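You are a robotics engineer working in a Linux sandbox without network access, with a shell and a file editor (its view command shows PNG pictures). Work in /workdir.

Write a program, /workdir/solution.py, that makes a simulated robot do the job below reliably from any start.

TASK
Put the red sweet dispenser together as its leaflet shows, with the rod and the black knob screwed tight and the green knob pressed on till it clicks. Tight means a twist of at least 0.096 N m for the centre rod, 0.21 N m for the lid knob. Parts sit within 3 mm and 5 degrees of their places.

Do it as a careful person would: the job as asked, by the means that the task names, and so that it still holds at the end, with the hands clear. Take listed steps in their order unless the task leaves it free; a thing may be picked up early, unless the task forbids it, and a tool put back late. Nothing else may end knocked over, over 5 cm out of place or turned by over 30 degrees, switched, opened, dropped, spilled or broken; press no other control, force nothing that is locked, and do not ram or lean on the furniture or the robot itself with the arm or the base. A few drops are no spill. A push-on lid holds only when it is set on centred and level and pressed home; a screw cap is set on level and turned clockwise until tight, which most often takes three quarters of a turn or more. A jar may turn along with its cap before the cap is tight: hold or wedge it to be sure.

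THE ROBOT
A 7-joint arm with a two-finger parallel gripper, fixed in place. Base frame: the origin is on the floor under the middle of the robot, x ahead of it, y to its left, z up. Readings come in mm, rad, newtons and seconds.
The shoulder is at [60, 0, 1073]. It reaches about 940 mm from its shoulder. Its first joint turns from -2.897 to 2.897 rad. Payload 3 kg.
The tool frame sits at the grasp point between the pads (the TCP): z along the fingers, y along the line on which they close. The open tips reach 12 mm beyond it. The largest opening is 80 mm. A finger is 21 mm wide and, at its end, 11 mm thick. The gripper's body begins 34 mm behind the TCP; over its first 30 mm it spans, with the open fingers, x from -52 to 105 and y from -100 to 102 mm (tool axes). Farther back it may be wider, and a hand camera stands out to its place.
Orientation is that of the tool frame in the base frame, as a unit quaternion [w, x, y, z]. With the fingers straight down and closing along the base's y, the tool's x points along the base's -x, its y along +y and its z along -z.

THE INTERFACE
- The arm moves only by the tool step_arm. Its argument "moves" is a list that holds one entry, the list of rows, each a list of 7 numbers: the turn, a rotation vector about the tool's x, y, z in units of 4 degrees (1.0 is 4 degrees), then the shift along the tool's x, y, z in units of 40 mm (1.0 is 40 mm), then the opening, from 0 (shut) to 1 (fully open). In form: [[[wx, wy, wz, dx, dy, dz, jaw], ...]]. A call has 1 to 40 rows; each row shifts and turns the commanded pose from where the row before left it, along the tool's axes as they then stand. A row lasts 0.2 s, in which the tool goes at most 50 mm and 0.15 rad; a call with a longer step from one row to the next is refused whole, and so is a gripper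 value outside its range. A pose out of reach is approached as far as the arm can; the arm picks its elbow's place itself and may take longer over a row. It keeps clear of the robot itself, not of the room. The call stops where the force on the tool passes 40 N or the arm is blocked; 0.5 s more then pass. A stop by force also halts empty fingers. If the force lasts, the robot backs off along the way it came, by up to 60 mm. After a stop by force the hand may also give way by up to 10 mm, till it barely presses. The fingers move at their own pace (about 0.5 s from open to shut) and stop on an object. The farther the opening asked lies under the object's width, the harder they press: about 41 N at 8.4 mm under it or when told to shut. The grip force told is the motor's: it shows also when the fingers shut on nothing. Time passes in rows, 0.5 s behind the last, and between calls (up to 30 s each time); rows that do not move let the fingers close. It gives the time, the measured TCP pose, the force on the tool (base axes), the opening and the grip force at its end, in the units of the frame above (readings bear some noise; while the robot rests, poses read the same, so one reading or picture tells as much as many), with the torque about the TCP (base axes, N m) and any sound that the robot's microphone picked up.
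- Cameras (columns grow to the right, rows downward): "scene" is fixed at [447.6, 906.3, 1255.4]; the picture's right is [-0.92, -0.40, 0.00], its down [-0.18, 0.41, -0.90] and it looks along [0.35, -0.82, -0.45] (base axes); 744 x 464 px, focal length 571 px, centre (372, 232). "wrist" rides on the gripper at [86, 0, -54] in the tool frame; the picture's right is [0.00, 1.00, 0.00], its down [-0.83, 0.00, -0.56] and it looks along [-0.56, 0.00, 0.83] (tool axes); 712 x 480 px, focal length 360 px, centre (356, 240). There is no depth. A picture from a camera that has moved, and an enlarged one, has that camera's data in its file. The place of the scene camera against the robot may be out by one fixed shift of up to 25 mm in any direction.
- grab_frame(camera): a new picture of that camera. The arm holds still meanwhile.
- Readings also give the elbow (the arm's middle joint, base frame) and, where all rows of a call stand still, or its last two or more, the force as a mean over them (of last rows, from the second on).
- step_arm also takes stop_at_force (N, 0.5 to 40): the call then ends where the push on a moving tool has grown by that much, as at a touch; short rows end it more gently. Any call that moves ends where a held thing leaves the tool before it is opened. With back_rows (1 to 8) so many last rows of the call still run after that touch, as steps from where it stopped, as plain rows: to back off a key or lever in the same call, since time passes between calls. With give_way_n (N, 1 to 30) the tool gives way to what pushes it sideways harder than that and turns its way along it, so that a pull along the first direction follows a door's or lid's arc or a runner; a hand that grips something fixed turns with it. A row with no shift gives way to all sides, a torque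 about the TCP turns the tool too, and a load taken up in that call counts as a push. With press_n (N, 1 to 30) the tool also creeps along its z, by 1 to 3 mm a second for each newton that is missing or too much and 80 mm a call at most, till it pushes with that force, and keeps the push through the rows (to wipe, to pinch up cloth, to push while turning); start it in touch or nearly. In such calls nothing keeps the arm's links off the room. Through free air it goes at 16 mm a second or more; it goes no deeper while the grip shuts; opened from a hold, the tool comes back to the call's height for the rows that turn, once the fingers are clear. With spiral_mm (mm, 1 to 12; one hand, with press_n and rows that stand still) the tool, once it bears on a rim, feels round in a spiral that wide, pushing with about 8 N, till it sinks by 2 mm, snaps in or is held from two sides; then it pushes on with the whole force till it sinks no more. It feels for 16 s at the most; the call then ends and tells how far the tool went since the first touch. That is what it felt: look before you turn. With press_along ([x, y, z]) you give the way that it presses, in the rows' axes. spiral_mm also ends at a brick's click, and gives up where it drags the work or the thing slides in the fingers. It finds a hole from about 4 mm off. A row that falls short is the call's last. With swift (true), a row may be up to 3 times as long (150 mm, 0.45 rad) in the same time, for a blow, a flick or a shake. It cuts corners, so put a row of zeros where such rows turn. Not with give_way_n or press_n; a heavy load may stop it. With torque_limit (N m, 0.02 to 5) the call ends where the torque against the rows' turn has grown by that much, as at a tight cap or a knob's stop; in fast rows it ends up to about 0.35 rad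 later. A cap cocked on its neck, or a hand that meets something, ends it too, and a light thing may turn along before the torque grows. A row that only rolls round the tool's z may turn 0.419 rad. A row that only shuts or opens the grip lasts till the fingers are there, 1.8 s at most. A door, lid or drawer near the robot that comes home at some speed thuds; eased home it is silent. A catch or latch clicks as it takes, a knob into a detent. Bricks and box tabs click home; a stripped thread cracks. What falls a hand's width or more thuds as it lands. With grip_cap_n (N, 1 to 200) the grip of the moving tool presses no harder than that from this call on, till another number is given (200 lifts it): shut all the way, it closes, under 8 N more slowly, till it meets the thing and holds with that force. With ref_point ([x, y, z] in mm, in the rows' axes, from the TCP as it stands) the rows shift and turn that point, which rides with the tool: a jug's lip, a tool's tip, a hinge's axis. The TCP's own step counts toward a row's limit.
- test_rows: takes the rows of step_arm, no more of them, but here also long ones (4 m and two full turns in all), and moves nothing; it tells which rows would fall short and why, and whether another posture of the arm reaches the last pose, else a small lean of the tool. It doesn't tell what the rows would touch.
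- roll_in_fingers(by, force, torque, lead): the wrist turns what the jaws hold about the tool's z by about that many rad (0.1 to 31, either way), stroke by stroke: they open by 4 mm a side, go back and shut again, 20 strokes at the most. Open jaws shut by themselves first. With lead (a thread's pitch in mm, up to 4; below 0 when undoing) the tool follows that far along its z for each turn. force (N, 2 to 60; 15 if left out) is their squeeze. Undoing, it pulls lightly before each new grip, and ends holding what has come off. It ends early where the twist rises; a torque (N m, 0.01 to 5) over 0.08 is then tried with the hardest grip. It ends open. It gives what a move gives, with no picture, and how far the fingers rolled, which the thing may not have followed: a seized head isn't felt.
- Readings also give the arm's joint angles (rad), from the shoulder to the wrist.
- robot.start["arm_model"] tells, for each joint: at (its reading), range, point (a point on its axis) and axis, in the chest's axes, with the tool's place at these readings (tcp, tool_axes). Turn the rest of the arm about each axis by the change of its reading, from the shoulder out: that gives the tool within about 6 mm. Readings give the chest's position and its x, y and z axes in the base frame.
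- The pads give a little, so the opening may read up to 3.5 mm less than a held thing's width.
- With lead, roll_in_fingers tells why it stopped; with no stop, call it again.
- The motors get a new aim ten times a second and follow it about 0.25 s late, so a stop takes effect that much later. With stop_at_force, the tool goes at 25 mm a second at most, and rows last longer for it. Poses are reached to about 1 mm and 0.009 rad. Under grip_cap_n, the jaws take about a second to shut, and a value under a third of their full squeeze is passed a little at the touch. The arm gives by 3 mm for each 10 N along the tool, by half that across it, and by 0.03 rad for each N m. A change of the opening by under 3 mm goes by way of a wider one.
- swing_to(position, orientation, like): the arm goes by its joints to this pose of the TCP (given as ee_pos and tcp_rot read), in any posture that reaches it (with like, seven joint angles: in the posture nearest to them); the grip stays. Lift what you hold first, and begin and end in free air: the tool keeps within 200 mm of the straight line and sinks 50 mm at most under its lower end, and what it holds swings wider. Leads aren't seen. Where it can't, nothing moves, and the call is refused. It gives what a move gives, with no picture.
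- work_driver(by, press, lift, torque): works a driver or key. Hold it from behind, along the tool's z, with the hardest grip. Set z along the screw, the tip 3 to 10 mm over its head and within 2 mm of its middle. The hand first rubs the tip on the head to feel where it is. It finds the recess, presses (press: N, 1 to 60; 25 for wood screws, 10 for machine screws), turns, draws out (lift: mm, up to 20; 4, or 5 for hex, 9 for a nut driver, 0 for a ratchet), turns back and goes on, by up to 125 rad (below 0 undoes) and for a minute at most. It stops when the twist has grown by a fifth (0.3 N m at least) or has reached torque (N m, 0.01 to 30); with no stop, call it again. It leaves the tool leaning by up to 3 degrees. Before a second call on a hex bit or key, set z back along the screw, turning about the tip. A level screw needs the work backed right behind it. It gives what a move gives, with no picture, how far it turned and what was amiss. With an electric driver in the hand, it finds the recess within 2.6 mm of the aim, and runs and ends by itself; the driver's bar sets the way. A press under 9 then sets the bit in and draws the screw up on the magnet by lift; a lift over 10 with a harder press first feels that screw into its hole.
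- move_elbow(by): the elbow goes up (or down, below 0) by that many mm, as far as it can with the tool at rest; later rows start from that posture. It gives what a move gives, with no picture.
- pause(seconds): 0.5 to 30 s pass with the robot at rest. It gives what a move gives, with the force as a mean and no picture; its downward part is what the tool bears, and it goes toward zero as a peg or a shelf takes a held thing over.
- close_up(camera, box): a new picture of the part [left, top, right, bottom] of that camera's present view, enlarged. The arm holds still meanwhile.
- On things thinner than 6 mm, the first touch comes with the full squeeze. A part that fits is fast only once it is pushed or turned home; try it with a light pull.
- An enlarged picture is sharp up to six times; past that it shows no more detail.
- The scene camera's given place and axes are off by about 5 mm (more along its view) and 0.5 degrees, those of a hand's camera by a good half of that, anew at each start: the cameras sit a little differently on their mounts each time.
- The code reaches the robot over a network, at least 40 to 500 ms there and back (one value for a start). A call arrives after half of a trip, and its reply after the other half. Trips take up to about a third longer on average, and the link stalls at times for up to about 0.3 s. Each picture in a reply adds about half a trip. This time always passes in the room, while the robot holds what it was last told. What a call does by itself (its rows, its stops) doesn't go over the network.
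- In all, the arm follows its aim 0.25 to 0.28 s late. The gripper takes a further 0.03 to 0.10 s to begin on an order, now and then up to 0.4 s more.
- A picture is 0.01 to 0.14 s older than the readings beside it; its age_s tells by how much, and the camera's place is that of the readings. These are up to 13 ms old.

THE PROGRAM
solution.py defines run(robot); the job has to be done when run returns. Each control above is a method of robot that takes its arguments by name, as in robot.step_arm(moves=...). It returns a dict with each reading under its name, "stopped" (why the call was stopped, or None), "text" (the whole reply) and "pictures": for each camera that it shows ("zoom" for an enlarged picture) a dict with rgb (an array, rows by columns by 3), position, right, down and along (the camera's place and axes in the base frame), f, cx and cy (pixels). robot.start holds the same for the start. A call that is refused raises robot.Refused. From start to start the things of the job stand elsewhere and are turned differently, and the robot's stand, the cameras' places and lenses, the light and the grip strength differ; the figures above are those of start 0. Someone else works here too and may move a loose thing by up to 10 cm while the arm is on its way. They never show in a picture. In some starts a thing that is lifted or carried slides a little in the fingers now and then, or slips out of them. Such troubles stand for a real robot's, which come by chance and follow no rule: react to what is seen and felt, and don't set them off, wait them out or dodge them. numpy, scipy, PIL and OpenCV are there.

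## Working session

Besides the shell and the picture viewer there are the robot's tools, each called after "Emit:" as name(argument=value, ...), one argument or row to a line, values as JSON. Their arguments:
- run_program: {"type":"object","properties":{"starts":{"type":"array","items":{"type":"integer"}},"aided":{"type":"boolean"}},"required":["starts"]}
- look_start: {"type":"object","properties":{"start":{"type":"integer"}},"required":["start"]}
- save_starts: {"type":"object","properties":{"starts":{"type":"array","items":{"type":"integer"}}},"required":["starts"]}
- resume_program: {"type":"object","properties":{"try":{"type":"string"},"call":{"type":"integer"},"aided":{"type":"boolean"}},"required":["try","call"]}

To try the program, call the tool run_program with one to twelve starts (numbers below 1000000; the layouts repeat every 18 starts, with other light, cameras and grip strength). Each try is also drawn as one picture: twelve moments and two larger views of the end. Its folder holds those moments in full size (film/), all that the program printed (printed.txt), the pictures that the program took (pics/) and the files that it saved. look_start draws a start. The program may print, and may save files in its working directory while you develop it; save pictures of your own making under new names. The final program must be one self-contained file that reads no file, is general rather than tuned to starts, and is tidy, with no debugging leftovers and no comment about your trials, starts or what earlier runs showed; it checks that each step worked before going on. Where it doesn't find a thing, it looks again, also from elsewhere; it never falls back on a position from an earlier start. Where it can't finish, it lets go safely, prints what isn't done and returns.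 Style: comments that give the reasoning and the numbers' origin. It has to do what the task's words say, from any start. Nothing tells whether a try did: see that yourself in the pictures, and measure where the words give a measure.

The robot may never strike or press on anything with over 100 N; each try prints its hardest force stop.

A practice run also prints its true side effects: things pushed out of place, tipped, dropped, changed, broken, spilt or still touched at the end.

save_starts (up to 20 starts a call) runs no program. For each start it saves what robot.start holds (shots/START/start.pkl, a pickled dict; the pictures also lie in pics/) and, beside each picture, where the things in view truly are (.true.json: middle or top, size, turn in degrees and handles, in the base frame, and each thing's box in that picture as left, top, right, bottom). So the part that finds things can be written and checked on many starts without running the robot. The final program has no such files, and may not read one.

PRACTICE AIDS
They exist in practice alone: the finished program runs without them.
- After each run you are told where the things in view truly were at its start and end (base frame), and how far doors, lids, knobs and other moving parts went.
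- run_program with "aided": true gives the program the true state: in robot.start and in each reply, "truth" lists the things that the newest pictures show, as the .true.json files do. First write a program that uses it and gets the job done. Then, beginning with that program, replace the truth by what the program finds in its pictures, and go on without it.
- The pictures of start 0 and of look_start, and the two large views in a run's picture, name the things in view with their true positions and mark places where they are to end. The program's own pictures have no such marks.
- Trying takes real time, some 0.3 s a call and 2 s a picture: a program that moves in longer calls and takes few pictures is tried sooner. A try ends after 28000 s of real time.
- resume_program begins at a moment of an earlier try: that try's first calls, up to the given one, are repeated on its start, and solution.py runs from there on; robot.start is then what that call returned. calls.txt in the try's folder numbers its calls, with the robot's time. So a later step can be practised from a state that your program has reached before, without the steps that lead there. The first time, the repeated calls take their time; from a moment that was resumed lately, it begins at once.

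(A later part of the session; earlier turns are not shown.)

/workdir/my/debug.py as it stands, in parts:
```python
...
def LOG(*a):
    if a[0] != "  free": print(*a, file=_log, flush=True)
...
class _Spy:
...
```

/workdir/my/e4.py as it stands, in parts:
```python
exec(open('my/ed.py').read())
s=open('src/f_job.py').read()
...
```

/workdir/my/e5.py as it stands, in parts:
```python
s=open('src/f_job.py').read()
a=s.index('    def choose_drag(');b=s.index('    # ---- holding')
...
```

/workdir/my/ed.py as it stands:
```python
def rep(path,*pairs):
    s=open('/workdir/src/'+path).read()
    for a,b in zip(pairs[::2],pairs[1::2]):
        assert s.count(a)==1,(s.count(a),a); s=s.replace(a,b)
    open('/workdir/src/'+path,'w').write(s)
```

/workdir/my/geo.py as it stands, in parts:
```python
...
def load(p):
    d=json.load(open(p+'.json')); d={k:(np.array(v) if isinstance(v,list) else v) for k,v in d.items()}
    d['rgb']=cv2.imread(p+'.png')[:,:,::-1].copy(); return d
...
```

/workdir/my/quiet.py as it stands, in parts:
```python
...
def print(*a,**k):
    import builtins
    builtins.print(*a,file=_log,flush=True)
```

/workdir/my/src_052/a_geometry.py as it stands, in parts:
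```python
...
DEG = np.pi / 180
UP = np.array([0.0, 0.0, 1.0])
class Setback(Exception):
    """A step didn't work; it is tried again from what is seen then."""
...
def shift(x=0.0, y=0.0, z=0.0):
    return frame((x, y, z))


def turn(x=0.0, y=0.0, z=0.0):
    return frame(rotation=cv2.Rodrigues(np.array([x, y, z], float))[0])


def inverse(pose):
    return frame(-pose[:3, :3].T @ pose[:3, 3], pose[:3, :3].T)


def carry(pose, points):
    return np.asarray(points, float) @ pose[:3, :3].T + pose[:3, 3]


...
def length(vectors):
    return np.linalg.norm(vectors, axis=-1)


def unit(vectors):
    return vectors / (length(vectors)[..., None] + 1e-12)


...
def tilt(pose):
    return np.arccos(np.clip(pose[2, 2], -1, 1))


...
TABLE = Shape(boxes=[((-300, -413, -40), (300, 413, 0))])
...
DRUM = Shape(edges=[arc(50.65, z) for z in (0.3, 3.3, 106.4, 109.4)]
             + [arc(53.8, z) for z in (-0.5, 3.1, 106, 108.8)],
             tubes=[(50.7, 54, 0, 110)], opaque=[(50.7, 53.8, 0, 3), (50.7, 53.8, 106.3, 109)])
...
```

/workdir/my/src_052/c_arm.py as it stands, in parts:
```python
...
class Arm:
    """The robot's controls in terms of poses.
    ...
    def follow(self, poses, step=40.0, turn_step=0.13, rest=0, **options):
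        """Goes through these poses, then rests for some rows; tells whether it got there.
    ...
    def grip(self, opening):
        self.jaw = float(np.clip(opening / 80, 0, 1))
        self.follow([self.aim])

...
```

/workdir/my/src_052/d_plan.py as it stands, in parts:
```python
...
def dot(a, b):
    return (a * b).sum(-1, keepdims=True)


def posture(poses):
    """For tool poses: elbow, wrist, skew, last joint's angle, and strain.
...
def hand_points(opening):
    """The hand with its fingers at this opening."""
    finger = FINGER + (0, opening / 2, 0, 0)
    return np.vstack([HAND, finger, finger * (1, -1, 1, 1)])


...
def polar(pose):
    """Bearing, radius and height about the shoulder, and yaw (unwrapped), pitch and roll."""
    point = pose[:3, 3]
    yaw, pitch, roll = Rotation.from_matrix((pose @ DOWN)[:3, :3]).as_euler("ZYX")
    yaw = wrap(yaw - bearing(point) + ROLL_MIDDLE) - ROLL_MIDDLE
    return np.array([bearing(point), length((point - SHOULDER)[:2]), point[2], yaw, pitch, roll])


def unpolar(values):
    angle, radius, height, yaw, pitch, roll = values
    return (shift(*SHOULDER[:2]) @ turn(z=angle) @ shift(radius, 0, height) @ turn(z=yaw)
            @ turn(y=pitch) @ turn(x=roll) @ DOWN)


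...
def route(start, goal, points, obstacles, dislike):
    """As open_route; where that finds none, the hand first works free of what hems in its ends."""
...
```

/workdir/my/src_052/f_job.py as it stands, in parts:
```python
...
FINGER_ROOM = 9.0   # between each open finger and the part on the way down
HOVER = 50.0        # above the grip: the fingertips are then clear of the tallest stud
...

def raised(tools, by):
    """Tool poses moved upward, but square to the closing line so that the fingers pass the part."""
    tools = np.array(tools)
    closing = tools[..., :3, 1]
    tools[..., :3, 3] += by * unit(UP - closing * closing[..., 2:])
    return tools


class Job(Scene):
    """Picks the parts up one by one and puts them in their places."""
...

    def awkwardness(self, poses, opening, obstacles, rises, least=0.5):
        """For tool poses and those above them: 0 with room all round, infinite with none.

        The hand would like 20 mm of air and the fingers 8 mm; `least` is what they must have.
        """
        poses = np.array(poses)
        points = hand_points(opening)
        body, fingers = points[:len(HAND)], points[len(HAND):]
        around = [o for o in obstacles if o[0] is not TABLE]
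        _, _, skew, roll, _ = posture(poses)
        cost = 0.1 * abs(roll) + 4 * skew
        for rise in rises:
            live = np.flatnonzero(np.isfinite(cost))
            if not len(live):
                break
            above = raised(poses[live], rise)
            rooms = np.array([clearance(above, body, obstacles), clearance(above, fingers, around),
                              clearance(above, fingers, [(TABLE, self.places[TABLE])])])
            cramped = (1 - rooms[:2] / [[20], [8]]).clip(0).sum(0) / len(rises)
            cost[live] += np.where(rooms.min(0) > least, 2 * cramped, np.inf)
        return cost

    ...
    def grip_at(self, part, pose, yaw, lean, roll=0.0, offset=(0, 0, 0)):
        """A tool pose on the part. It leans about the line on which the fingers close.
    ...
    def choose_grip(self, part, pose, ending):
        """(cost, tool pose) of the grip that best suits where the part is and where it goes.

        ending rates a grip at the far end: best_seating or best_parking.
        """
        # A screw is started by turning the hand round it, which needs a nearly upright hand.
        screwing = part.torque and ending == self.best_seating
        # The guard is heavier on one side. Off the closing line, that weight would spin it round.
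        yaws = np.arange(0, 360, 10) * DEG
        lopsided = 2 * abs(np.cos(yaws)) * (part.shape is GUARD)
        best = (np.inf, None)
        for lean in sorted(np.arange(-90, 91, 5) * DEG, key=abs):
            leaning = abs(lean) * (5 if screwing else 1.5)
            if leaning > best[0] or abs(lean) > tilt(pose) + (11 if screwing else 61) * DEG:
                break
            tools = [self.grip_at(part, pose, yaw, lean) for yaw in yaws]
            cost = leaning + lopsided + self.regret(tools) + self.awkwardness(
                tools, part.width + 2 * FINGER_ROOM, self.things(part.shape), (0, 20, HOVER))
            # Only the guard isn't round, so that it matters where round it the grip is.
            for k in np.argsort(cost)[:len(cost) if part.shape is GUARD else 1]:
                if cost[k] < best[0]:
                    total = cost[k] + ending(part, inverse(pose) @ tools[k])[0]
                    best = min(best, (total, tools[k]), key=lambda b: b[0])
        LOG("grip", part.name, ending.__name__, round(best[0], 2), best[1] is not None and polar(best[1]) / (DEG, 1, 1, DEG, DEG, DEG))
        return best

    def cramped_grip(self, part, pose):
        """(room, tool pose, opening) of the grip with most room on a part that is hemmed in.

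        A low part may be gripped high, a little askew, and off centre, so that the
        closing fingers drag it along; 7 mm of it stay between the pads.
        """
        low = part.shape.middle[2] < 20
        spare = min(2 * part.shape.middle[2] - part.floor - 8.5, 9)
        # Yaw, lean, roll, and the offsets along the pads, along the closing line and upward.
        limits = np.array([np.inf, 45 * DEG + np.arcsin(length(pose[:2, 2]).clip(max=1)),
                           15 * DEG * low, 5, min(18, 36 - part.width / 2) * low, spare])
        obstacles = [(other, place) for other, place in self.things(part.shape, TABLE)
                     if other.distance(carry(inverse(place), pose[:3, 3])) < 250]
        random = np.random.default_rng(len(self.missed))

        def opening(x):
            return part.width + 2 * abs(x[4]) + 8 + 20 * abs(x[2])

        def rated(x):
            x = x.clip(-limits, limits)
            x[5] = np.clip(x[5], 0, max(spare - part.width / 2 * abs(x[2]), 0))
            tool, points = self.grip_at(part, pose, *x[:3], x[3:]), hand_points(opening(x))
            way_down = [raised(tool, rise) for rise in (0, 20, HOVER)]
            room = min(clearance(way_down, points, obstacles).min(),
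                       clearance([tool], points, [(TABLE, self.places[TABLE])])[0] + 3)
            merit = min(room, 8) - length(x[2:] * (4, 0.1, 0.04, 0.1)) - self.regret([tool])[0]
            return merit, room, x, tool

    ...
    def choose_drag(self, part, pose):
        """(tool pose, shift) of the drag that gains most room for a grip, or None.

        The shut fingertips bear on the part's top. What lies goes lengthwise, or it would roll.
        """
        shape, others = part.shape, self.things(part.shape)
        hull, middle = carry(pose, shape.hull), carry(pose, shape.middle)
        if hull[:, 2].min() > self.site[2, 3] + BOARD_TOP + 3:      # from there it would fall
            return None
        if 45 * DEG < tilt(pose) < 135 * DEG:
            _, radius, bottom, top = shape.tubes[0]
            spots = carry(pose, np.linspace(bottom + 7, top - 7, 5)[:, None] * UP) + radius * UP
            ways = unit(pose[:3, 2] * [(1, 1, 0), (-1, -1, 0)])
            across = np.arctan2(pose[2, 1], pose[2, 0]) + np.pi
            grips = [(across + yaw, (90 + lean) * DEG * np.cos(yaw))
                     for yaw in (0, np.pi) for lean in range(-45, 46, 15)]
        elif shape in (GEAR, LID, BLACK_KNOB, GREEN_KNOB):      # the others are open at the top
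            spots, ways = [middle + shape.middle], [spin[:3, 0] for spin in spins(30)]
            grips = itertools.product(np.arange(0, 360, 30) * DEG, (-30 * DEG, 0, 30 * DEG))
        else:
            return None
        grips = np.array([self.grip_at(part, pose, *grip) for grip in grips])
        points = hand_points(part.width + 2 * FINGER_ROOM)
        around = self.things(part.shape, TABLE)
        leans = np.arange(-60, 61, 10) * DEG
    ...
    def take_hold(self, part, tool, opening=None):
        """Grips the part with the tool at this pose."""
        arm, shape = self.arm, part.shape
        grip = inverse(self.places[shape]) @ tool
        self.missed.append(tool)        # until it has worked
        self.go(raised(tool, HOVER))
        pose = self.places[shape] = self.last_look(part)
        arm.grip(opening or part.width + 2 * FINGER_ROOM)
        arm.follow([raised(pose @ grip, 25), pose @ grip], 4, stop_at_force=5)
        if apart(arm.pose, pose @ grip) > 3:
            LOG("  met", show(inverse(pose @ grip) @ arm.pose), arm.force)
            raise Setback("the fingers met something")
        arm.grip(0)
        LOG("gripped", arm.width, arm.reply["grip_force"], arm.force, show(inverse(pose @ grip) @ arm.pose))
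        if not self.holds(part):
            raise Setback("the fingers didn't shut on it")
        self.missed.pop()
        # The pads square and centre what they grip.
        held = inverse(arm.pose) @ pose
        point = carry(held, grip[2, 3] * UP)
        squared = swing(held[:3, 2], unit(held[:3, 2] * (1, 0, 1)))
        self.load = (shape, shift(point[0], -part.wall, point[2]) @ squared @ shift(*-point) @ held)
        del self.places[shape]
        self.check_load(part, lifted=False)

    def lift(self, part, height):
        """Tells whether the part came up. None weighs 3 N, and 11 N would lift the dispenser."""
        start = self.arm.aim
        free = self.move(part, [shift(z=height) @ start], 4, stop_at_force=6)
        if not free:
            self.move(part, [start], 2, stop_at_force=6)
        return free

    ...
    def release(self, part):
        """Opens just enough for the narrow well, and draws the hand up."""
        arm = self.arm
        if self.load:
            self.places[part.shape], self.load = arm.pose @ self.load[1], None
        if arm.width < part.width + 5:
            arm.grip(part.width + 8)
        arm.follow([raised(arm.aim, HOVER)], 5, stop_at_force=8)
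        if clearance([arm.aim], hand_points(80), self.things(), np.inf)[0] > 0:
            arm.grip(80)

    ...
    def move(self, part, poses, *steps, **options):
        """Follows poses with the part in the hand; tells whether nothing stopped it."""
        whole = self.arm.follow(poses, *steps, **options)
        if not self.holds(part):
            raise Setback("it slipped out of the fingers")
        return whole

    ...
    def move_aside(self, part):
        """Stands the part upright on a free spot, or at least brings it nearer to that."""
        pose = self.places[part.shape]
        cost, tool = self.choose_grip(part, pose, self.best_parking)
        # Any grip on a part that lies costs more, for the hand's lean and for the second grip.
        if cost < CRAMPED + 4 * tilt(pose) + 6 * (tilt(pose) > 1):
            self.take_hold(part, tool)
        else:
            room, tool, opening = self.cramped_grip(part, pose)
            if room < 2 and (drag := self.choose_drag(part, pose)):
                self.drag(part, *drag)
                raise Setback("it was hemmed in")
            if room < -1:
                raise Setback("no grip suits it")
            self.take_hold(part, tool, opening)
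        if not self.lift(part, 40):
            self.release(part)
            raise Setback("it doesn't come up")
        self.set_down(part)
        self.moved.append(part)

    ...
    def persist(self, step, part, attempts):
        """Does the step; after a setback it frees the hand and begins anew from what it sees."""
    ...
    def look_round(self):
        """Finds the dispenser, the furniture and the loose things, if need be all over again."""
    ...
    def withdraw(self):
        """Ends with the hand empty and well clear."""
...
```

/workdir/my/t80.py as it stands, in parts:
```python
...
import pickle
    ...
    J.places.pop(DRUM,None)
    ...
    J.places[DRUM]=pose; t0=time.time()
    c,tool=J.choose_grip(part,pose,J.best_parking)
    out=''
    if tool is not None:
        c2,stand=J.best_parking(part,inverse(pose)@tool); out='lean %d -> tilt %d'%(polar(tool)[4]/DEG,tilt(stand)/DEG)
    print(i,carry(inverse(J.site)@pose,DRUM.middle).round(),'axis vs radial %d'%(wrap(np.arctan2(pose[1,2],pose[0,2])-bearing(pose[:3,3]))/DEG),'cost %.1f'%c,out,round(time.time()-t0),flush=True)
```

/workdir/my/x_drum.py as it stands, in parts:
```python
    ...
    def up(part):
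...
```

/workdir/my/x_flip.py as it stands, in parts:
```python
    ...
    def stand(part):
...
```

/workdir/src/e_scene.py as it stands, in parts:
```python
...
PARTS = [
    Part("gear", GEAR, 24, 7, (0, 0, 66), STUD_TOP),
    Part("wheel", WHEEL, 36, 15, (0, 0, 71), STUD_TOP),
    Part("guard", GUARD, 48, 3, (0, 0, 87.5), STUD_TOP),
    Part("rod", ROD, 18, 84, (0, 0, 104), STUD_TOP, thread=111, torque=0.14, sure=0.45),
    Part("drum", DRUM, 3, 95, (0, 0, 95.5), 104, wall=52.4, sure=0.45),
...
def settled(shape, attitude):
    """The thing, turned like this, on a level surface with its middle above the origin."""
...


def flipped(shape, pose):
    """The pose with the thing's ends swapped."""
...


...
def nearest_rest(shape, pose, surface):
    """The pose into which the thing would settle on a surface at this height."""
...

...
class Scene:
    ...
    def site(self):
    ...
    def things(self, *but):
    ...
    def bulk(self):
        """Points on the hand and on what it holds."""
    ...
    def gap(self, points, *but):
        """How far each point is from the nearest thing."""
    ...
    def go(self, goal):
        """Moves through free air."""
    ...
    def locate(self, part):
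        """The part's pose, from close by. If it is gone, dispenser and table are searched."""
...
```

```bash
cd /workdir; for s in 149 154 152 153; do echo == $s; sed -n '/STAGE drop/,$p' runs/054_start$s/log.txt | grep -v "joints differ\|  site\|centred\|lowered" | cut -c1-190 | head -$([ $s = 149 -o $s = 154 ] && echo 52 || echo 16); done
```

```text
== 149
STAGE drop [122.04 198.15   0.  ]
  likeliest drum [(0.84, [134.0, 204.0, 0.0], 0), (0.32, [102.0, 310.0, 54.0], 90), (0.29, [177.0, 167.0, 54.0], 90)]
inspect drum 0.05 0.79 [133.92 205.26   0.  ] 0 true[ 0.5 -0.8  0. ]
STAGE at [134.0, 205.0, 55.0] 0
STAGE done 537.7
  likeliest drum [(0.85, [134.0, 205.0, 0.0], 0), (0.56, [141.0, 207.0, 0.0], 0), (0.41, [21.0, 142.0, 0.0], 0)]
inspect drum 0.85 0.8 [134.04 204.71   0.  ] 0 true[ 0.1 -0.5  0. ]
grip drum best_seating 0.59 [ 76.61 792.85 847.98  43.39  -0.     0.  ]
last look 0.8 [0.52 0.02 0.  ] true[-0.5 -0.5  0. ]
gripped 3.6 23.2 [-0.21 -0.04  0.27] [ 1.2  -0.97  0.36  0.1  -0.06 -0.25]
  in hand [0.69 0.81 0.81] [ 0.7  0.  -0.7 -0.5 -0.1  0. ] true[0.2 0.2 0. ] SLID
STAGE drop [-117.29  143.86    0.  ]
  likeliest drum [(0.43, [46.0, 55.0, 54.0], 90), (0.39, [-58.0, 164.0, 54.0], 90), (0.38, [-7.0, 129.0, 0.0], 0)]
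  sway 25 24 [ 1.19  0.86 -0.01  0.97 -0.1   1.49 -0.57] [ 0.9   0.6   0.1   1.51  0.24  0.99 -1.52]
  sway 27 24 [ 1.19  0.86 -0.01  0.97 -0.1   1.49 -0.57] [ 0.82  0.61  0.2   1.51  0.17  0.99 -1.48]
inspect drum 0.09 0.25 [49.17 50.64 54.  ] 90 true[-320.2  -61.1    0. ] tilt 90
  likeliest drum [(0.24, [84.0, -69.0, 0.0], 0), (0.22, [43.0, 149.0, 0.0], 0), (0.21, [111.0, -25.0, 0.0], 0)]
  sway 27 23 [ 0.88  0.6   0.13  1.52  0.22  0.99 -1.51] [ 1.21  0.86 -0.04  0.96 -0.08  1.49 -0.58]
  sway 29 23 [ 0.88  0.6   0.13  1.52  0.22  0.99 -1.51] [ 1.25  0.86 -0.11  0.96 -0.03  1.49 -0.6 ]
inspect drum 0.32 0.31 [46.5  36.81 66.  ] 90 true[-330.7  -48.   -12. ] tilt 90
perch 0.53 [ -2.74   0.21 104.22] 0 true[-293.2   60.  -105.2] tilt 90
  likeliest drum [(0.42, [-85.0, -87.0, 0.0], 0), (0.28, [44.0, -103.0, 54.0], 90), (0.27, [-44.0, -111.0, 54.0], 90)]
inspect drum 0.53 0.56 [-24.79  -4.47 209.18] 165 true[-288.4   66.7 -102. ] tilt 90
  likeliest drum [(0.45, [28.0, 114.0, 0.0], 0), (0.24, [70.0, -84.0, 0.0], 0), (0.2, [105.0, 57.0, 0.0], 0)]
inspect drum 0.53 0.49 [ -6.29  -1.25 103.59] 1 true[-291.5   63.4 -104.6] tilt 90
  likeliest board [(0.94, [78.0, -223.0, 0.0], 0), (0.68, [80.0, -206.0, 0.0], 0), (0.67, [81.0, -205.0, 0.0], 0)]
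  likeliest lid [(0.95, [33.0, 149.0, 0.0], 0), (0.95, [33.0, 149.0, 0.0], 0), (0.69, [36.0, 154.0, 0.0], 0)]
  likeliest green knob [(0.94, [-107.0, -398.0, 0.0], 0), (0.94, [-106.0, -398.0, 0.0], 0), (0.93, [-107.0, -398.0, 0.0], 0)]
  likeliest black knob [(0.91, [-2.0, -254.0, 0.0], 0), (0.37, [-19.0, -310.0, 0.0], 0), (0.37, [-22.0, -340.0, 0.0], 0)]
  likeliest cup [(0.87, [-35.0, -327.0, 0.0], 0), (0.87, [-35.0, -327.0, 0.0], 0), (0.6, [27.0, 145.0, 0.0], 0)]
  likeliest drum [(0.74, [-193.0, 299.0, 54.0], 90), (0.46, [-222.0, 231.0, 54.0], 90), (0.4, [-98.0, 106.0, 54.0], 90)]
  likeliest drum [(0.3, [-169.0, 249.0, 0.0], 0), (0.22, [-163.0, 321.0, 0.0], 0), (0.21, [-154.0, 140.0, 0.0], 0)]
inspect drum 0.79 0.76 [-193.57  298.63   54.  ] 90 true[-0.  -0.1  0. ] tilt 90
STAGE at [-169.0, 249.0, 54.0] 90
grip drum best_parking 1.54 [ 87.66 560.11 827.66  45.08 -29.5   47.61]
SETBACK drum stopped in row 6: the force on the tool changed by as much as was asked; the commanded pose now lies on the row's line, as far along as the tool got 79.5 [-150.25  195.24  143.8
  likeliest drum [(0.36, [-159.0, 254.0, 0.0], 0), (0.26, [-120.0, 155.0, 0.0], 0), (0.24, [-125.0, 151.0, 0.0], 0)]
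inspect drum 0.77 0.78 [-193.83  298.82   54.  ] 90 true[ 0.3 -0.   0. ] tilt 90
STAGE at [-169.0, 250.0, 54.0] 90
grip drum best_parking 1.58 [ 88.03 549.1  803.08  64.78 -39.27  12.96]
SETBACK drum stopped in row 6: the force on the tool changed by as much as was asked; the commanded pose now lies on the row's line, as far along as the tool got 79.6 [-181.3   179.11  128.4
  likeliest drum [(0.3, [-203.0, 340.0, 0.0], 0), (0.28, [-115.0, 295.0, 0.0], 0), (0.25, [-178.0, 201.0, 0.0], 0)]
inspect drum 0.75 0.76 [-194.13  298.91   54.  ] 90 true[0.6 0.  0. ] tilt 90
STAGE at [-170.0, 250.0, 54.0] 90
grip drum best_parking 1.65 [  85.4   648.6   784.88 -112.48   39.27  -12.96]
SETBACK drum stopped in row 4: the force on the tool changed by as much as was asked; the commanded pose now lies on the row's line, as far along as the tool got 79.7 [-88.72 223.53 108.52] 
  likeliest drum [(0.29, [-27.0, 176.0, 0.0], 0), (0.27, [-165.0, 251.0, 0.0], 0), (0.22, [-203.0, 237.0, 0.0], 0)]
inspect drum 0.71 0.75 [-194.25  299.25   54.  ] 90 true[-0.2 -0.2  0. ] tilt 90
STAGE at [-170.0, 250.0, 54.0] 90
grip drum best_parking 1.96 [ 87.44 574.09 839.36  51.88 -12.2   62.38]
last look 0.31 [ 0.    0.42 -0.  ] true[-5.8 -3.4  0. ] tilt 90
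SETBACK drum it isn't where it was 79.6 [-127.9   207.59  124.25] 952.2
== 154
STAGE drop [-46.  239.4   0. ]
  likeliest drum [(0.32, [35.0, 314.0, 54.0], 90), (0.17, [50.0, 257.0, 54.0], 90), (0.16, [103.0, 208.0, 54.0], 90)]
inspect drum 0.1 0.21 [ 54.79 190.47  51.81] 75 true[-68.9 -76.6 -12.3] tilt 90
  likeliest drum [(0.84, [-18.0, 201.0, 54.0], 90), (0.84, [-18.0, 201.0, 54.0], 90), (0.61, [81.0, 132.0, 0.0], 0)]
inspect drum 0.11 0.79 [-18.73 201.89  54.  ] 90 true[ 0.6  0.3 -0.6] tilt 90
STAGE at [-61.0, 237.0, 54.0] 90
grip drum best_parking 0.72 [ 81.12 563.28 812.55 156.17  65.19  54.58]
last look 0.44 [0.   4.26 0.  ] true[ 5.8  2.1 -0.6] tilt 90
gripped 0.0 16.0 [ 0.1  -0.03 -0.02] [ 0.26 -0.28  0.84  0.07 -0.06  0.14]
SETBACK drum the fingers didn't shut on it 0.0 [-132.81  227.1    71.86] 541.5
  likeliest drum [(0.63, [-5.0, 189.0, 54.0], 90), (0.5, [-9.0, 190.0, 54.0], 90), (0.45, [-50.0, 231.0, 54.0], 90)]
inspect drum 0.19 0.68 [ -5.62 188.51  54.  ] 90 true[ 0.8  0.4 -0.6] tilt 90
STAGE at [-49.0, 223.0, 54.0] 90
grip drum best_parking 0.97 [ 79.22 568.41 820.83 168.93  56.77  65.85]
last look 0.39 [0.   2.02 0.  ] true[ 6.7 -0.2 -0.6] tilt 90
gripped 0.0 17.8 [ 0.25 -0.12  0.23] [ 2.23 -0.5   0.63  0.27 -0.02 -0.08]
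SETBACK drum the fingers didn't shut on it 0.0 [-115.01  217.04   81.68] 611.2
  likeliest drum [(0.64, [10.0, 173.0, 54.0], 90), (0.48, [-5.0, 153.0, 54.0], 90), (0.47, [-6.0, 154.0, 54.0], 90)]
inspect drum 0.21 0.71 [  9.65 172.09  54.  ] 90 true[ 1.4  0.1 -0.6] tilt 90
STAGE at [-33.0, 207.0, 54.0] 90
grip drum best_parking 0.89 [ 77.   568.47 812.55 145.46  58.39  40.74]
last look 0.5 [0.   2.47 0.  ] true[ 5.2  0.9 -0.6] tilt 90
  met [ 39.65  -0.68 -23.63  -0.09  -0.02   0.07] [-0.7 -0.1  0.5]
SETBACK drum the fingers met something 20.9 [-98.26 213.51 114.84] 676.7
  likeliest drum [(0.33, [61.0, 143.0, 0.0], 0), (0.32, [79.0, 134.0, 0.0], 0), (0.29, [78.0, 159.0, 0.0], 0)]
inspect drum 0.71 0.71 [ 16.28 163.83  54.  ] 90 true[ 0.8  0.8 -0.6] tilt 90
STAGE at [-27.0, 198.0, 54.0] 90
grip drum best_parking 1.3 [ 76.13 577.62 828.31 171.12  46.04  67.82]
last look 0.49 [0.   2.39 0.  ] true[ 4.9 -1.5 -0.6] tilt 90
gripped 0.1 17.9 [-0.2   0.13  0.05] [ 0.31  1.14  0.34  0.16 -0.   -0.03]
SETBACK drum the fingers didn't shut on it 0.1 [-92.84 194.76  88.55] 736.1
  likeliest drum [(0.67, [27.0, 147.0, 54.0], 90), (0.52, [-21.0, 164.0, 54.0], 90), (0.52, [-21.0, 162.0, 54.0], 90)]
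inspect drum 0.21 0.76 [ 27.41 146.79  54.  ] 90 true[ 0.6 -0.1 -0.6] tilt 90
STAGE at [-17.0, 179.0, 54.0] 90
grip drum best_parking 1.18 [ 73.68 570.57 820.83 156.01  48.59  49.11]
SETBACK drum stopped in row 4: the force on the tool changed by as much as was asked; the commanded pose now lies on the row's line, as far along as the tool got 80.1 [-83.37 193.41 137.13] 
  likeliest drum [(0.3, [63.0, 131.0, 0.0], 0), (0.29, [94.0, 121.0, 0.0], 0), (0.25, [-20.0, 170.0, 0.0], 0)]
inspect drum 0.71 0.74 [ 28.21 146.01  54.  ] 90 true[ 1.5 -0.1 -0.6] tilt 90
STAGE at [-16.0, 178.0, 54.0] 90
grip drum best_parking 1.52 [ 73.34 565.13 803.73 125.31  44.14  14.  ]
SETBACK drum stopped in row 7: the force on the tool changed by as much as was asked; the commanded pose now lies on the row's line, as far along as the tool got 80.1 [-86.64 177.2  127.46] 
== 152
STAGE drop [-114.51  144.13    0.  ]
  likeliest drum [(0.35, [7.0, 216.0, 54.0], 90), (0.32, [-46.0, 319.0, 54.0], 90), (0.3, [9.0, 214.0, 54.0], 90)]
inspect drum 0.04 0.15 [  3.94 315.39  61.33] 90 true[ -24.8 -179.2   -7. ]
  likeliest drum [(0.85, [-126.0, 153.0, 0.0], 0), (0.44, [-73.0, 139.0, 54.0], 90), (0.41, [-77.0, 142.0, 54.0], 90)]
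inspect drum 0.09 0.87 [-125.83  153.43    0.  ] 0 true[ 0.2 -0.3 -0.5]
STAGE at [-126.0, 153.0, 55.0] 0
STAGE done 521.2
  likeliest drum [(0.92, [-126.0, 153.0, 0.0], 0), (0.92, [-126.0, 153.0, 0.0], 0), (0.42, [59.0, 145.0, 0.0], 0)]
inspect drum 0.91 0.88 [-125.88  153.21    0.  ] 0 true[ 0.1 -0.1 -0.5]
grip drum best_seating 0.52 [ 82.37 484.48 848.51  -2.37  -0.     0.  ]
last look 0.87 [ 0.04 -0.25  0.  ] true[ 0.   0.2 -0.5]
gripped 3.0 37.9 [ 0.15 -0.33  0.4 ] [-0.55 -0.   -0.4  -0.01 -0.16 -0.1 ]
  in hand [0.69 0.82 0.81] [-0.7  0.8  0.   0.1 -0.1 -0. ] true[ 0.1 -0.4  0.4] SLID
STAGE drop [ 93.28 304.13   0.  ]
  likeliest drum [(0.62, [-173.0, -41.0, 54.0], 90), (0.43, [-6.0, 314.0, 54.0], 90), (0.3, [-258.0, 56.0, 54.0], 90)]
inspect drum 0.02 0.27 [-263.67  -12.74   35.56] 75 true[-10.9 431.9   4.9]
== 153
STAGE drop [-115.9   212.38    0.  ]
  likeliest drum [(0.36, [201.0, 201.0, 54.0], 90), (0.34, [121.0, 154.0, 0.0], 0), (0.26, [183.0, 319.0, 54.0], 90)]
inspect drum 0.04 0.29 [214.92 200.42  54.  ] 90 true[-317.3  -28.1    0.7]
  likeliest drum [(0.55, [85.0, 180.0, 0.0], 0), (0.41, [254.0, 196.0, 54.0], 90), (0.4, [231.0, 308.0, 54.0], 90)]
inspect drum 0.46 0.25 [207.32 200.01  54.  ] 90 true[-309.9  -27.7    0.7]
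perch 0.5 [  1.24   4.88 100.73] 0 true[-104.1  222.1 -101. ]
  likeliest drum [(0.42, [54.0, 133.0, 0.0], 0), (0.42, [54.0, 133.0, 0.0], 0), (0.26, [55.0, 20.0, 54.0], 90)]
inspect drum 0.56 0.48 [ -1.76  -1.98 101.07] 0 true[-101.5  229.1 -101.3]
  likeliest drum [(0.88, [-115.0, 38.0, 54.0], 90), (0.54, [-81.0, 41.0, 54.0], 90), (0.37, [-92.0, 94.0, 0.0], 0)]
inspect drum 0.52 0.27 [-117.75  133.9    81.41] 105 true[ 10.6 145.8 -12.4]
  likeliest board [(0.94, [51.0, -259.0, 0.0], 0), (0.94, [52.0, -259.0, 0.0], 0), (0.79, [51.0, -250.0, 0.0], 0)]
  likeliest lid [(0.93, [73.0, 178.0, 0.0], 0), (0.76, [68.0, 177.0, 0.0], 0), (0.26, [67.0, 156.0, 0.0], 0)]
  likeliest green knob [(0.92, [123.0, -271.0, 0.0], 0), (0.92, [123.0, -271.0, 0.0], 0)]
  likeliest black knob [(0.88, [-31.0, -336.0, 0.0], 0), (0.34, [-159.0, -187.0, 0.0], 0), (0.34, [-136.0, -190.0, 0.0], 0)]
  likeliest cup [(0.84, [-150.0, -200.0, 0.0], 0), (0.69, [-151.0, -196.0, 0.0], 0), (0.51, [74.0, 179.0, 0.0], 0)]
  likeliest drum [(0.8, [-104.0, 226.0, 0.0], 0), (0.79, [-104.0, 226.0, 0.0], 0), (0.5, [66.0, 178.0, 0.0], 0)]
```

View /workdir/runs/054_start154/film.png

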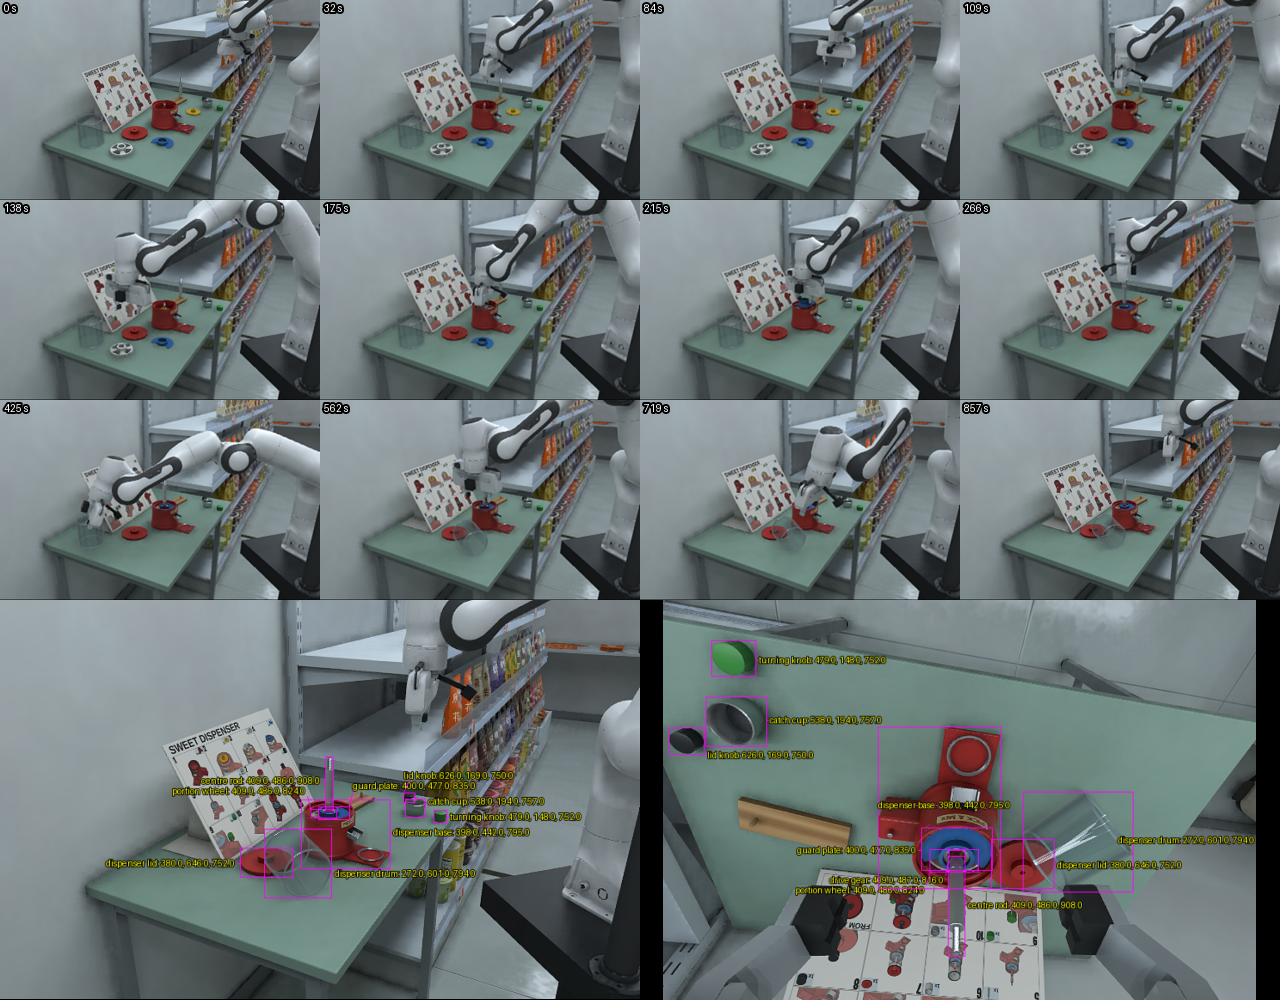

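```bash
cd /workdir; python3 - <<'E'
exec(open('my/ed.py').read())
rep('f_job.py','''def raised(tools, by):
    """Tool poses moved upward, but square to the closing line so that the fingers pass the part."""
    tools = np.array(tools)
    closing = tools[..., :3, 1]
    tools[..., :3, 3] += by * unit(UP - closing * closing[..., 2:])
    return tools
''','''def way_off(part, pose):
    """The fingers leave a part upward; the one inside the drum can leave only by its open end."""
    return pose[:3, 2] if part.shape is DRUM else UP


def raised(tools, by, way=UP):
    """Tool poses moved this way, but square to the closing line, so the fingers pass the part."""
    tools = np.array(tools)
    closing = tools[..., :3, 1]
    tools[..., :3, 3] += by * unit(way - closing * dot(closing, way))
    return tools


def most_lean(part, usual):
    """Leaning by over 35 degrees, the finger inside the drum would meet the curve of its wall."""
    return min(usual, 35.5 * DEG) if part.shape is DRUM else usual
''','''    def awkwardness(self, poses, opening, obstacles, rises, least=0.5):''',
'''    def awkwardness(self, poses, opening, obstacles, rises, least=0.5, way=UP):''',
'''            above = raised(poses[live], rise)''','''            above = raised(poses[live], rise, way)''',
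'''        best = (np.inf, None)
        for lean in sorted''','''        best, limit = (np.inf, None), most_lean(part, tilt(pose) + (11 if screwing else 61) * DEG)
        for lean in sorted''',
'''abs(lean) > tilt(pose) + (11 if screwing else 61) * DEG:''','''abs(lean) > limit:''',
'''                tools, part.width + 2 * FINGER_ROOM, self.things(part.shape), (0, 20, HOVER))
''','''                tools, part.width + 2 * FINGER_ROOM, self.things(part.shape), (0, 20, HOVER),
                way=way_off(part, pose))
''',
'''        limits = np.array([np.inf, 45 * DEG + np.arcsin(length(pose[:2, 2]).clip(max=1)),
                           15 * DEG * low, 5, min(18, 36 - part.width / 2) * low, spare])
''','''        limits = np.array([np.inf, most_lean(part, 135 * DEG - abs(tilt(pose) - 90 * DEG)),
                           15 * DEG * low, 5, min(18, 36 - part.width / 2) * low, spare])
''',
'''[raised(tool, rise) for rise in (0, 20, HOVER)]''','''[raised(tool, rise, way_off(part, pose)) for rise in (0, 20, HOVER)]''',
'''        grip = inverse(self.places[shape]) @ tool
        self.missed.append(tool)        # until it has worked
        self.go(raised(tool, HOVER))
''','''        grip, way = inverse(self.places[shape]) @ tool, way_off(part, self.places[shape])
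        self.missed.append(tool)        # until it has worked
        self.go(raised(tool, HOVER, way))
''','''[raised(pose @ grip, 25), pose @ grip]''','''[raised(pose @ grip, 25, way), pose @ grip]''',
'''        """Opens just enough for the narrow well, and draws the hand up."""''','''        """Opens just enough for the narrow well, and draws the hand off."""''',
'''            arm.grip(part.width + 8)
        arm.follow([raised(arm.aim, HOVER)], 5, stop_at_force=8)
''','''            arm.grip(part.width + 8)
        way = way_off(part, self.places.get(part.shape, self.site))
        arm.follow([raised(arm.aim, HOVER, way)], 5, stop_at_force=8)
''',
'''        cost, tool = self.choose_grip(part, pose, self.best_parking)
        # Any grip on a part that lies''','''        cost, tool = self.choose_grip(part, pose, self.best_parking)
        if part.shape is DRUM and tilt(pose) > 1:       # either end may become its top
            other = self.choose_grip(part, flipped(DRUM, pose), self.best_parking)
            if other[0] < cost:
                cost, tool = other
                pose = self.places[DRUM] = flipped(DRUM, pose)
        # Any grip on a part that lies''')
E
grep -n "def dot" -A2 src/d_plan.py
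python3 - <<'E'
s=open('/workdir/my/t80.py').read()
s=s.replace("    c,tool=J.choose_grip(part,pose,J.best_parking)\n","    (c,tool),pose=min(((J.choose_grip(part,e,J.best_parking),e) for e in (pose,flipped(DRUM,pose))),key=lambda x:x[0][0]); J.places[DRUM]=pose\n")
s=s.replace("out='lean %d -> tilt %d'%(polar(tool)[4]/DEG,tilt(stand)/DEG)","""out='pitch %d roll %d z %d lean %d -> tilt %d'%(*polar(tool)[4:]/DEG,tool[2,3]-740,np.arccos(-tool[:3,2]@pose[:3,2])/DEG,tilt(stand)/DEG)
        out+=' NOWAY1'*(route(J.arm.aim,raised(tool,HOVER,pose[:3,2]),hand_points(80),J.things(),J.exposure) is None)
        J.load=(DRUM,inverse(tool)@pose); del J.places[DRUM]; J.arm.width=3; J.arm.jaw=0
        out+=' NOWAY2'*(route(shift(z=40)@tool,shift(z=30)@stand@inverse(J.load[1]),J.bulk(),J.things(),J.exposure) is None)""")
open('/workdir/my/t80.py','w').write(s)
E
export OMP_NUM_THREADS=1 OPENBLAS_NUM_THREADS=1; (timeout 120 python3 my/t80.py 1 16 > /tmp/a1 2>&1 &) ; timeout 120 python3 my/t80.py 2 16; sleep 3; cat /tmp/a1
```

```text
11:def dot(a, b):
12-    return (a * b).sum(-1, keepdims=True)
13-
15 [-60. 316.  54.] axis vs radial -17 cost inf  1
4 [ 52. 291.  54.] axis vs radial 58 cost 0.9 pitch 63 roll -22 z 44 lean 25 -> tilt 0 2
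15 [-68. 271.  54.] axis vs radial 157 cost inf  1
0 [-114.  205.   54.] axis vs radial -149 cost inf  1
17 [ 64. 361.  54.] axis vs radial -155 cost inf  1
7 [-25. 134.  54.] axis vs radial 104 cost 0.5 pitch 72 roll 34 z 63 lean 15 -> tilt 0 8
10 [160. 305.  54.] axis vs radial 90 cost inf  1
9 [-130.  110.   54.] axis vs radial 49 cost 0.5 pitch 72 roll 34 z 63 lean 14 -> tilt 0 3
8 [ 82. 326.  54.] axis vs radial -162 cost inf  1
15 [-20. 230.  54.] axis vs radial 172 cost inf  1
8 [ -8. 339.  54.] axis vs radial -177 cost inf  1
15 [-45. 232.  54.] axis vs radial 36 cost inf  1
4 [-156.  284.   54.] axis vs radial -42 cost 0.9 pitch 65 roll 0 z 54 lean 25 -> tilt 0 3
1 [162. 322.  54.] axis vs radial 115 cost 0.8 pitch 62 roll 46 z 71 lean 19 -> tilt 0 3
12 [ 49. 302.  54.] axis vs radial 112 cost 0.7 pitch 67 roll 27 z 63 lean 19 -> tilt 0 2
17 [-97. 130.  54.] axis vs radial 35 cost inf  1
8 [-55. 203.  54.] axis vs radial 92 cost 0.5 pitch 72 roll 34 z 63 lean 14 -> tilt 0 3
9 [-120.  197.   54.] axis vs radial 40 cost 0.9 pitch 65 roll 0 z 54 lean 25 -> tilt 0 2
9 [193. 359.  54.] axis vs radial -133 cost inf  1
4 [ 61. 305.  54.] axis vs radial -156 cost inf  1
13 [-155.  233.   54.] axis vs radial 131 cost 1.2 pitch 33 roll 67 z 94 lean 30 -> tilt 0 13
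16 [-147.  266.   54.] axis vs radial 83 cost 0.4 pitch 65 roll -54 z 36 lean 15 -> tilt 0 12
3 [-74. 324.  54.] axis vs radial 149 cost inf  0
10 [ 19. 298.  54.] axis vs radial 22 cost inf  1
9 [ 83. 308.  54.] axis vs radial 37 cost inf  0
```

```bash
cd /workdir; python3 - <<'E'
exec(open('my/ed.py').read())
rep('f_job.py','''    """Leaning by over 35 degrees, the finger inside the drum would meet the curve of its wall."""
    return min(usual, 35.5 * DEG) if part.shape is DRUM else usual''','''    """Leaning by over 50 degrees on the drum's wall, the palm would meet its rim."""
    return min(usual, 51 * DEG) if part.shape is DRUM else usual''')
E
export OMP_NUM_THREADS=1 OPENBLAS_NUM_THREADS=1; (timeout 70 python3 my/t80.py 1 16 > /tmp/a1 2>&1 &) ; timeout 70 python3 my/t80.py 2 16; sleep 1; cat /tmp/a1
```

```text
15 [-60. 316.  54.] axis vs radial -17 cost inf  1
4 [ 52. 291.  54.] axis vs radial 58 cost 0.9 pitch 63 roll -22 z 44 lean 25 -> tilt 0 2
15 [-68. 271.  54.] axis vs radial 157 cost inf  1
0 [-114.  205.   54.] axis vs radial -149 cost inf  1
17 [ 64. 361.  54.] axis vs radial -155 cost inf  1
7 [-25. 134.  54.] axis vs radial 104 cost 0.5 pitch 72 roll 34 z 63 lean 15 -> tilt 0 8
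10 [160. 305.  54.] axis vs radial 90 cost inf  1
9 [-130.  110.   54.] axis vs radial 49 cost 0.5 pitch 72 roll 34 z 63 lean 14 -> tilt 0 3
8 [ 82. 326.  54.] axis vs radial -162 cost inf  1
15 [-20. 230.  54.] axis vs radial 172 cost inf  1
8 [ -8. 339.  54.] axis vs radial -177 cost inf  1
15 [-45. 232.  54.] axis vs radial 36 cost inf  1
4 [-156.  284.   54.] axis vs radial -42 cost 0.9 pitch 65 roll 0 z 54 lean 25 -> tilt 0 3
1 [162. 322.  54.] axis vs radial 115 cost 0.8 pitch 62 roll 46 z 71 lean 19 -> tilt 0 3
12 [ 49. 302.  54.] axis vs radial 112 cost 0.7 pitch 67 roll 27 z 63 lean 19 -> tilt 0 3
17 [-97. 130.  54.] axis vs radial 35 cost 1.3 pitch 48 roll -15 z 44 lean 40 -> tilt 0 2
8 [-55. 203.  54.] axis vs radial 92 cost 0.5 pitch 72 roll 34 z 63 lean 14 -> tilt 0 3
9 [-120.  197.   54.] axis vs radial 40 cost 0.9 pitch 65 roll 0 z 54 lean 25 -> tilt 0 2
9 [193. 359.  54.] axis vs radial -133 cost inf  1
4 [ 61. 305.  54.] axis vs radial 28 cost 1.6 pitch 39 roll -12 z 44 lean 50 -> tilt 0 2
13 [-155.  233.   54.] axis vs radial 131 cost 1.2 pitch 33 roll 67 z 94 lean 30 -> tilt 0 12
16 [-147.  266.   54.] axis vs radial 83 cost 0.4 pitch 65 roll -54 z 36 lean 15 -> tilt 0 11
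```

```bash
cd /workdir; cat > my/t81.py <<'E'
exec(open('my/t34.py').read().split("if __name__")[0])
# which pitches (lean away from the robot >0) are in reach at table height, by radius; camera up (yaw 0) or turned
for r in (450,550,650,750,820):
    row=[]
    for yaw in (0,np.pi):
        ok=[p for p in range(-90,91,5) if posture(unpolar([0.8,r,794,yaw,0,0])[None]@turn(y=-p*DEG*np.cos(yaw)))[4][0]<0]
        row.append((ok[0],ok[-1]) if ok else None)
    print(r,row)
E
python3 my/t81.py; python3 - <<'E'
import pickle
s=pickle.load(open('/workdir/shots/0/start.pkl','rb')); print(s['arm_model']['range'])
E
```

```text
450 [(-90, 20), (-90, 20)]
550 [(-60, 30), (-60, 30)]
650 [(-35, 35), (-35, 35)]
750 [(-10, 45), (-10, 45)]
820 [(10, 55), (10, 55)]
[[-2.86234, 2.86234], [-1.72788, 1.72788], [-2.86234, 2.86234], [0.10472, 3.03687], [-2.86234, 2.86234], [-0.57596, 3.12414], [-3.64774, 2.07694]]
```

```bash
cd /workdir; python3 - <<'E'
exec(open('my/ed.py').read())
rep('f_job.py','''            grips = [(across + yaw, (90 + lean) * DEG * np.cos(yaw))
                     for yaw in (0, np.pi) for lean in range(-45, 46, 15)]
''','''            grips = [(across + yaw, most_lean(part, lean * DEG) * np.cos(yaw))
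                     for yaw in (0, np.pi) for lean in range(45, 136, 15)]
''','''min(usual, 51 * DEG)''','''min(usual, 50.1 * DEG)''')
s=open('/workdir/my/t80.py').read()
s=s.replace("    print(i,","""    else:
        room,t,o=J.cramped_grip(part,pose); d=J.choose_drag(part,pose); out='room %.1f'%room
        if d:
            p2=shift(*d[1])@pose; J.places[DRUM]=p2; out+=' drag %d -> %.1f'%(length(d[1]),min(J.choose_grip(part,e,J.best_parking)[0] for e in (p2,flipped(DRUM,p2))))
    print(i,""")
open('/workdir/my/t80.py','w').write(s)
E
export OMP_NUM_THREADS=1 OPENBLAS_NUM_THREADS=1; (timeout 100 python3 my/t80.py 1 12 > /tmp/a1 2>&1 &) ; timeout 100 python3 my/t80.py 2 12; sleep 1; cat /tmp/a1
```

```text
15 [-60. 316.  54.] axis vs radial -17 cost inf room -inf 44
4 [ 52. 291.  54.] axis vs radial 58 cost 0.9 pitch 63 roll -22 z 44 lean 25 -> tilt 0 2
15 [-68. 271.  54.] axis vs radial 157 cost inf room -inf 51
8 [-55. 203.  54.] axis vs radial 92 cost 0.5 pitch 72 roll 34 z 63 lean 14 -> tilt 0 4
9 [-120.  197.   54.] axis vs radial 40 cost 0.9 pitch 65 roll 0 z 54 lean 25 -> tilt 0 3
9 [193. 359.  54.] axis vs radial -133 cost inf room -11.0 15
4 [ 61. 305.  54.] axis vs radial 28 cost 1.6 pitch 39 roll -12 z 44 lean 50 -> tilt 0 2
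13 [-155.  233.   54.] axis vs radial 131 cost 1.2 pitch 33 roll 67 z 94 lean 30 -> tilt 0 14
16 [-147.  266.   54.] axis vs radial 83 cost 0.4 pitch 65 roll -54 z 36 lean 15 -> tilt 0 11
3 [-74. 324.  54.] axis vs radial 149 cost 2.4 pitch 18 roll 66 z 99 lean 50 -> tilt 0 16
17 [-114.  220.   54.] axis vs radial 106 cost 0.5 pitch 72 roll -34 z 44 lean 14 -> tilt 0 15
```

```bash
cd /workdir; python3 - <<'E'
exec(open('my/ed.py').read())
rep('f_job.py','''            grips = [(across + yaw, most_lean(part, lean * DEG) * np.cos(yaw))
                     for yaw in (0, np.pi) for lean in range(45, 136, 15)]
''','''            grips = [(across + yaw, (90 + lean) * DEG * np.cos(yaw))
                     for yaw in (0, np.pi) for lean in range(-45, 46, 15)]
''','''        if 45 * DEG < tilt(pose) < 135 * DEG:
            _, radius''','''        if 45 * DEG < tilt(pose) < 135 * DEG and shape is not DRUM:     # that would roll away
            _, radius''')
E
cat > my/x_drum.py <<'E'

def _practice(robot):
    J = Job(Arm(robot)); arm = J.arm; J.look_round(); P = {p.name: p for p in PARTS}
    rng = np.random.default_rng(int(abs(J.site[0, 3] * 100)))
    part = P["drum"]
    def up(part):
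        pose = J.locate(part)
        LOG("STAGE at", carry(inverse(J.site) @ pose, DRUM.middle).round().tolist(), round(tilt(pose) / DEG))
        if tilt(pose) > 0.1:
            J.move_aside(part); raise Setback("was lying")
    def fall(part):
        pose = J.locate(part)
        tools = [J.grip_at(part, pose, y * DEG, l * DEG) for y in range(0, 360, 20) for l in (-30, 30)]
        cost = J.awkwardness(tools, 21, J.things(DRUM), (0, 20, HOVER))
        J.take_hold(part, tools[cost.argmin()]); J.lift(part, 40)
        grip = inverse(J.load[1])
        for _ in range(4000):
            mid = np.array([rng.uniform(-120, 160), rng.uniform(150, 320), 0])
            stand = J.site @ shift(*mid + 2 * UP) @ turn(z=rng.uniform(0, 6.3)) @ settled(DRUM, turn(*rng.choice([-1, 1]) * 90 * DEG * grip[:3, 1]))
            if abs(tilt(stand) / DEG - 90) > 2 or J.gap(carry(stand, DRUM.hull), TABLE).min() < 15: continue
            cost = J.awkwardness([stand @ grip], 20, J.things(), (0, HOVER), 8, way=stand[:3, 2])
            if np.isfinite(cost[0]): break
        else: raise Setback("no drop place")
        J.go(shift(z=30) @ stand @ grip); J.move(part, [shift(z=-5) @ stand @ grip], 2, stop_at_force=2)
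        LOG("STAGE drop", mid); J.release(part); J.missed = []
        J.places[DRUM] = shift(15, -20) @ nearest_rest(DRUM, stand, J.site[2, 3])
    try:
        for _ in range(2):
            J.persist(fall, part, 2); J.persist(up, part, 4); LOG("STAGE done", arm.reply["time"])
    except Setback as e: print("FAILED", e)
    J.withdraw()
def run(robot):
    _practice(_Spy(robot))
E
sh my/build.sh my/x_drum.py; python3 -c "import solution"; rm -f log.txt snaps.pkl
```

```text
(no output)
```

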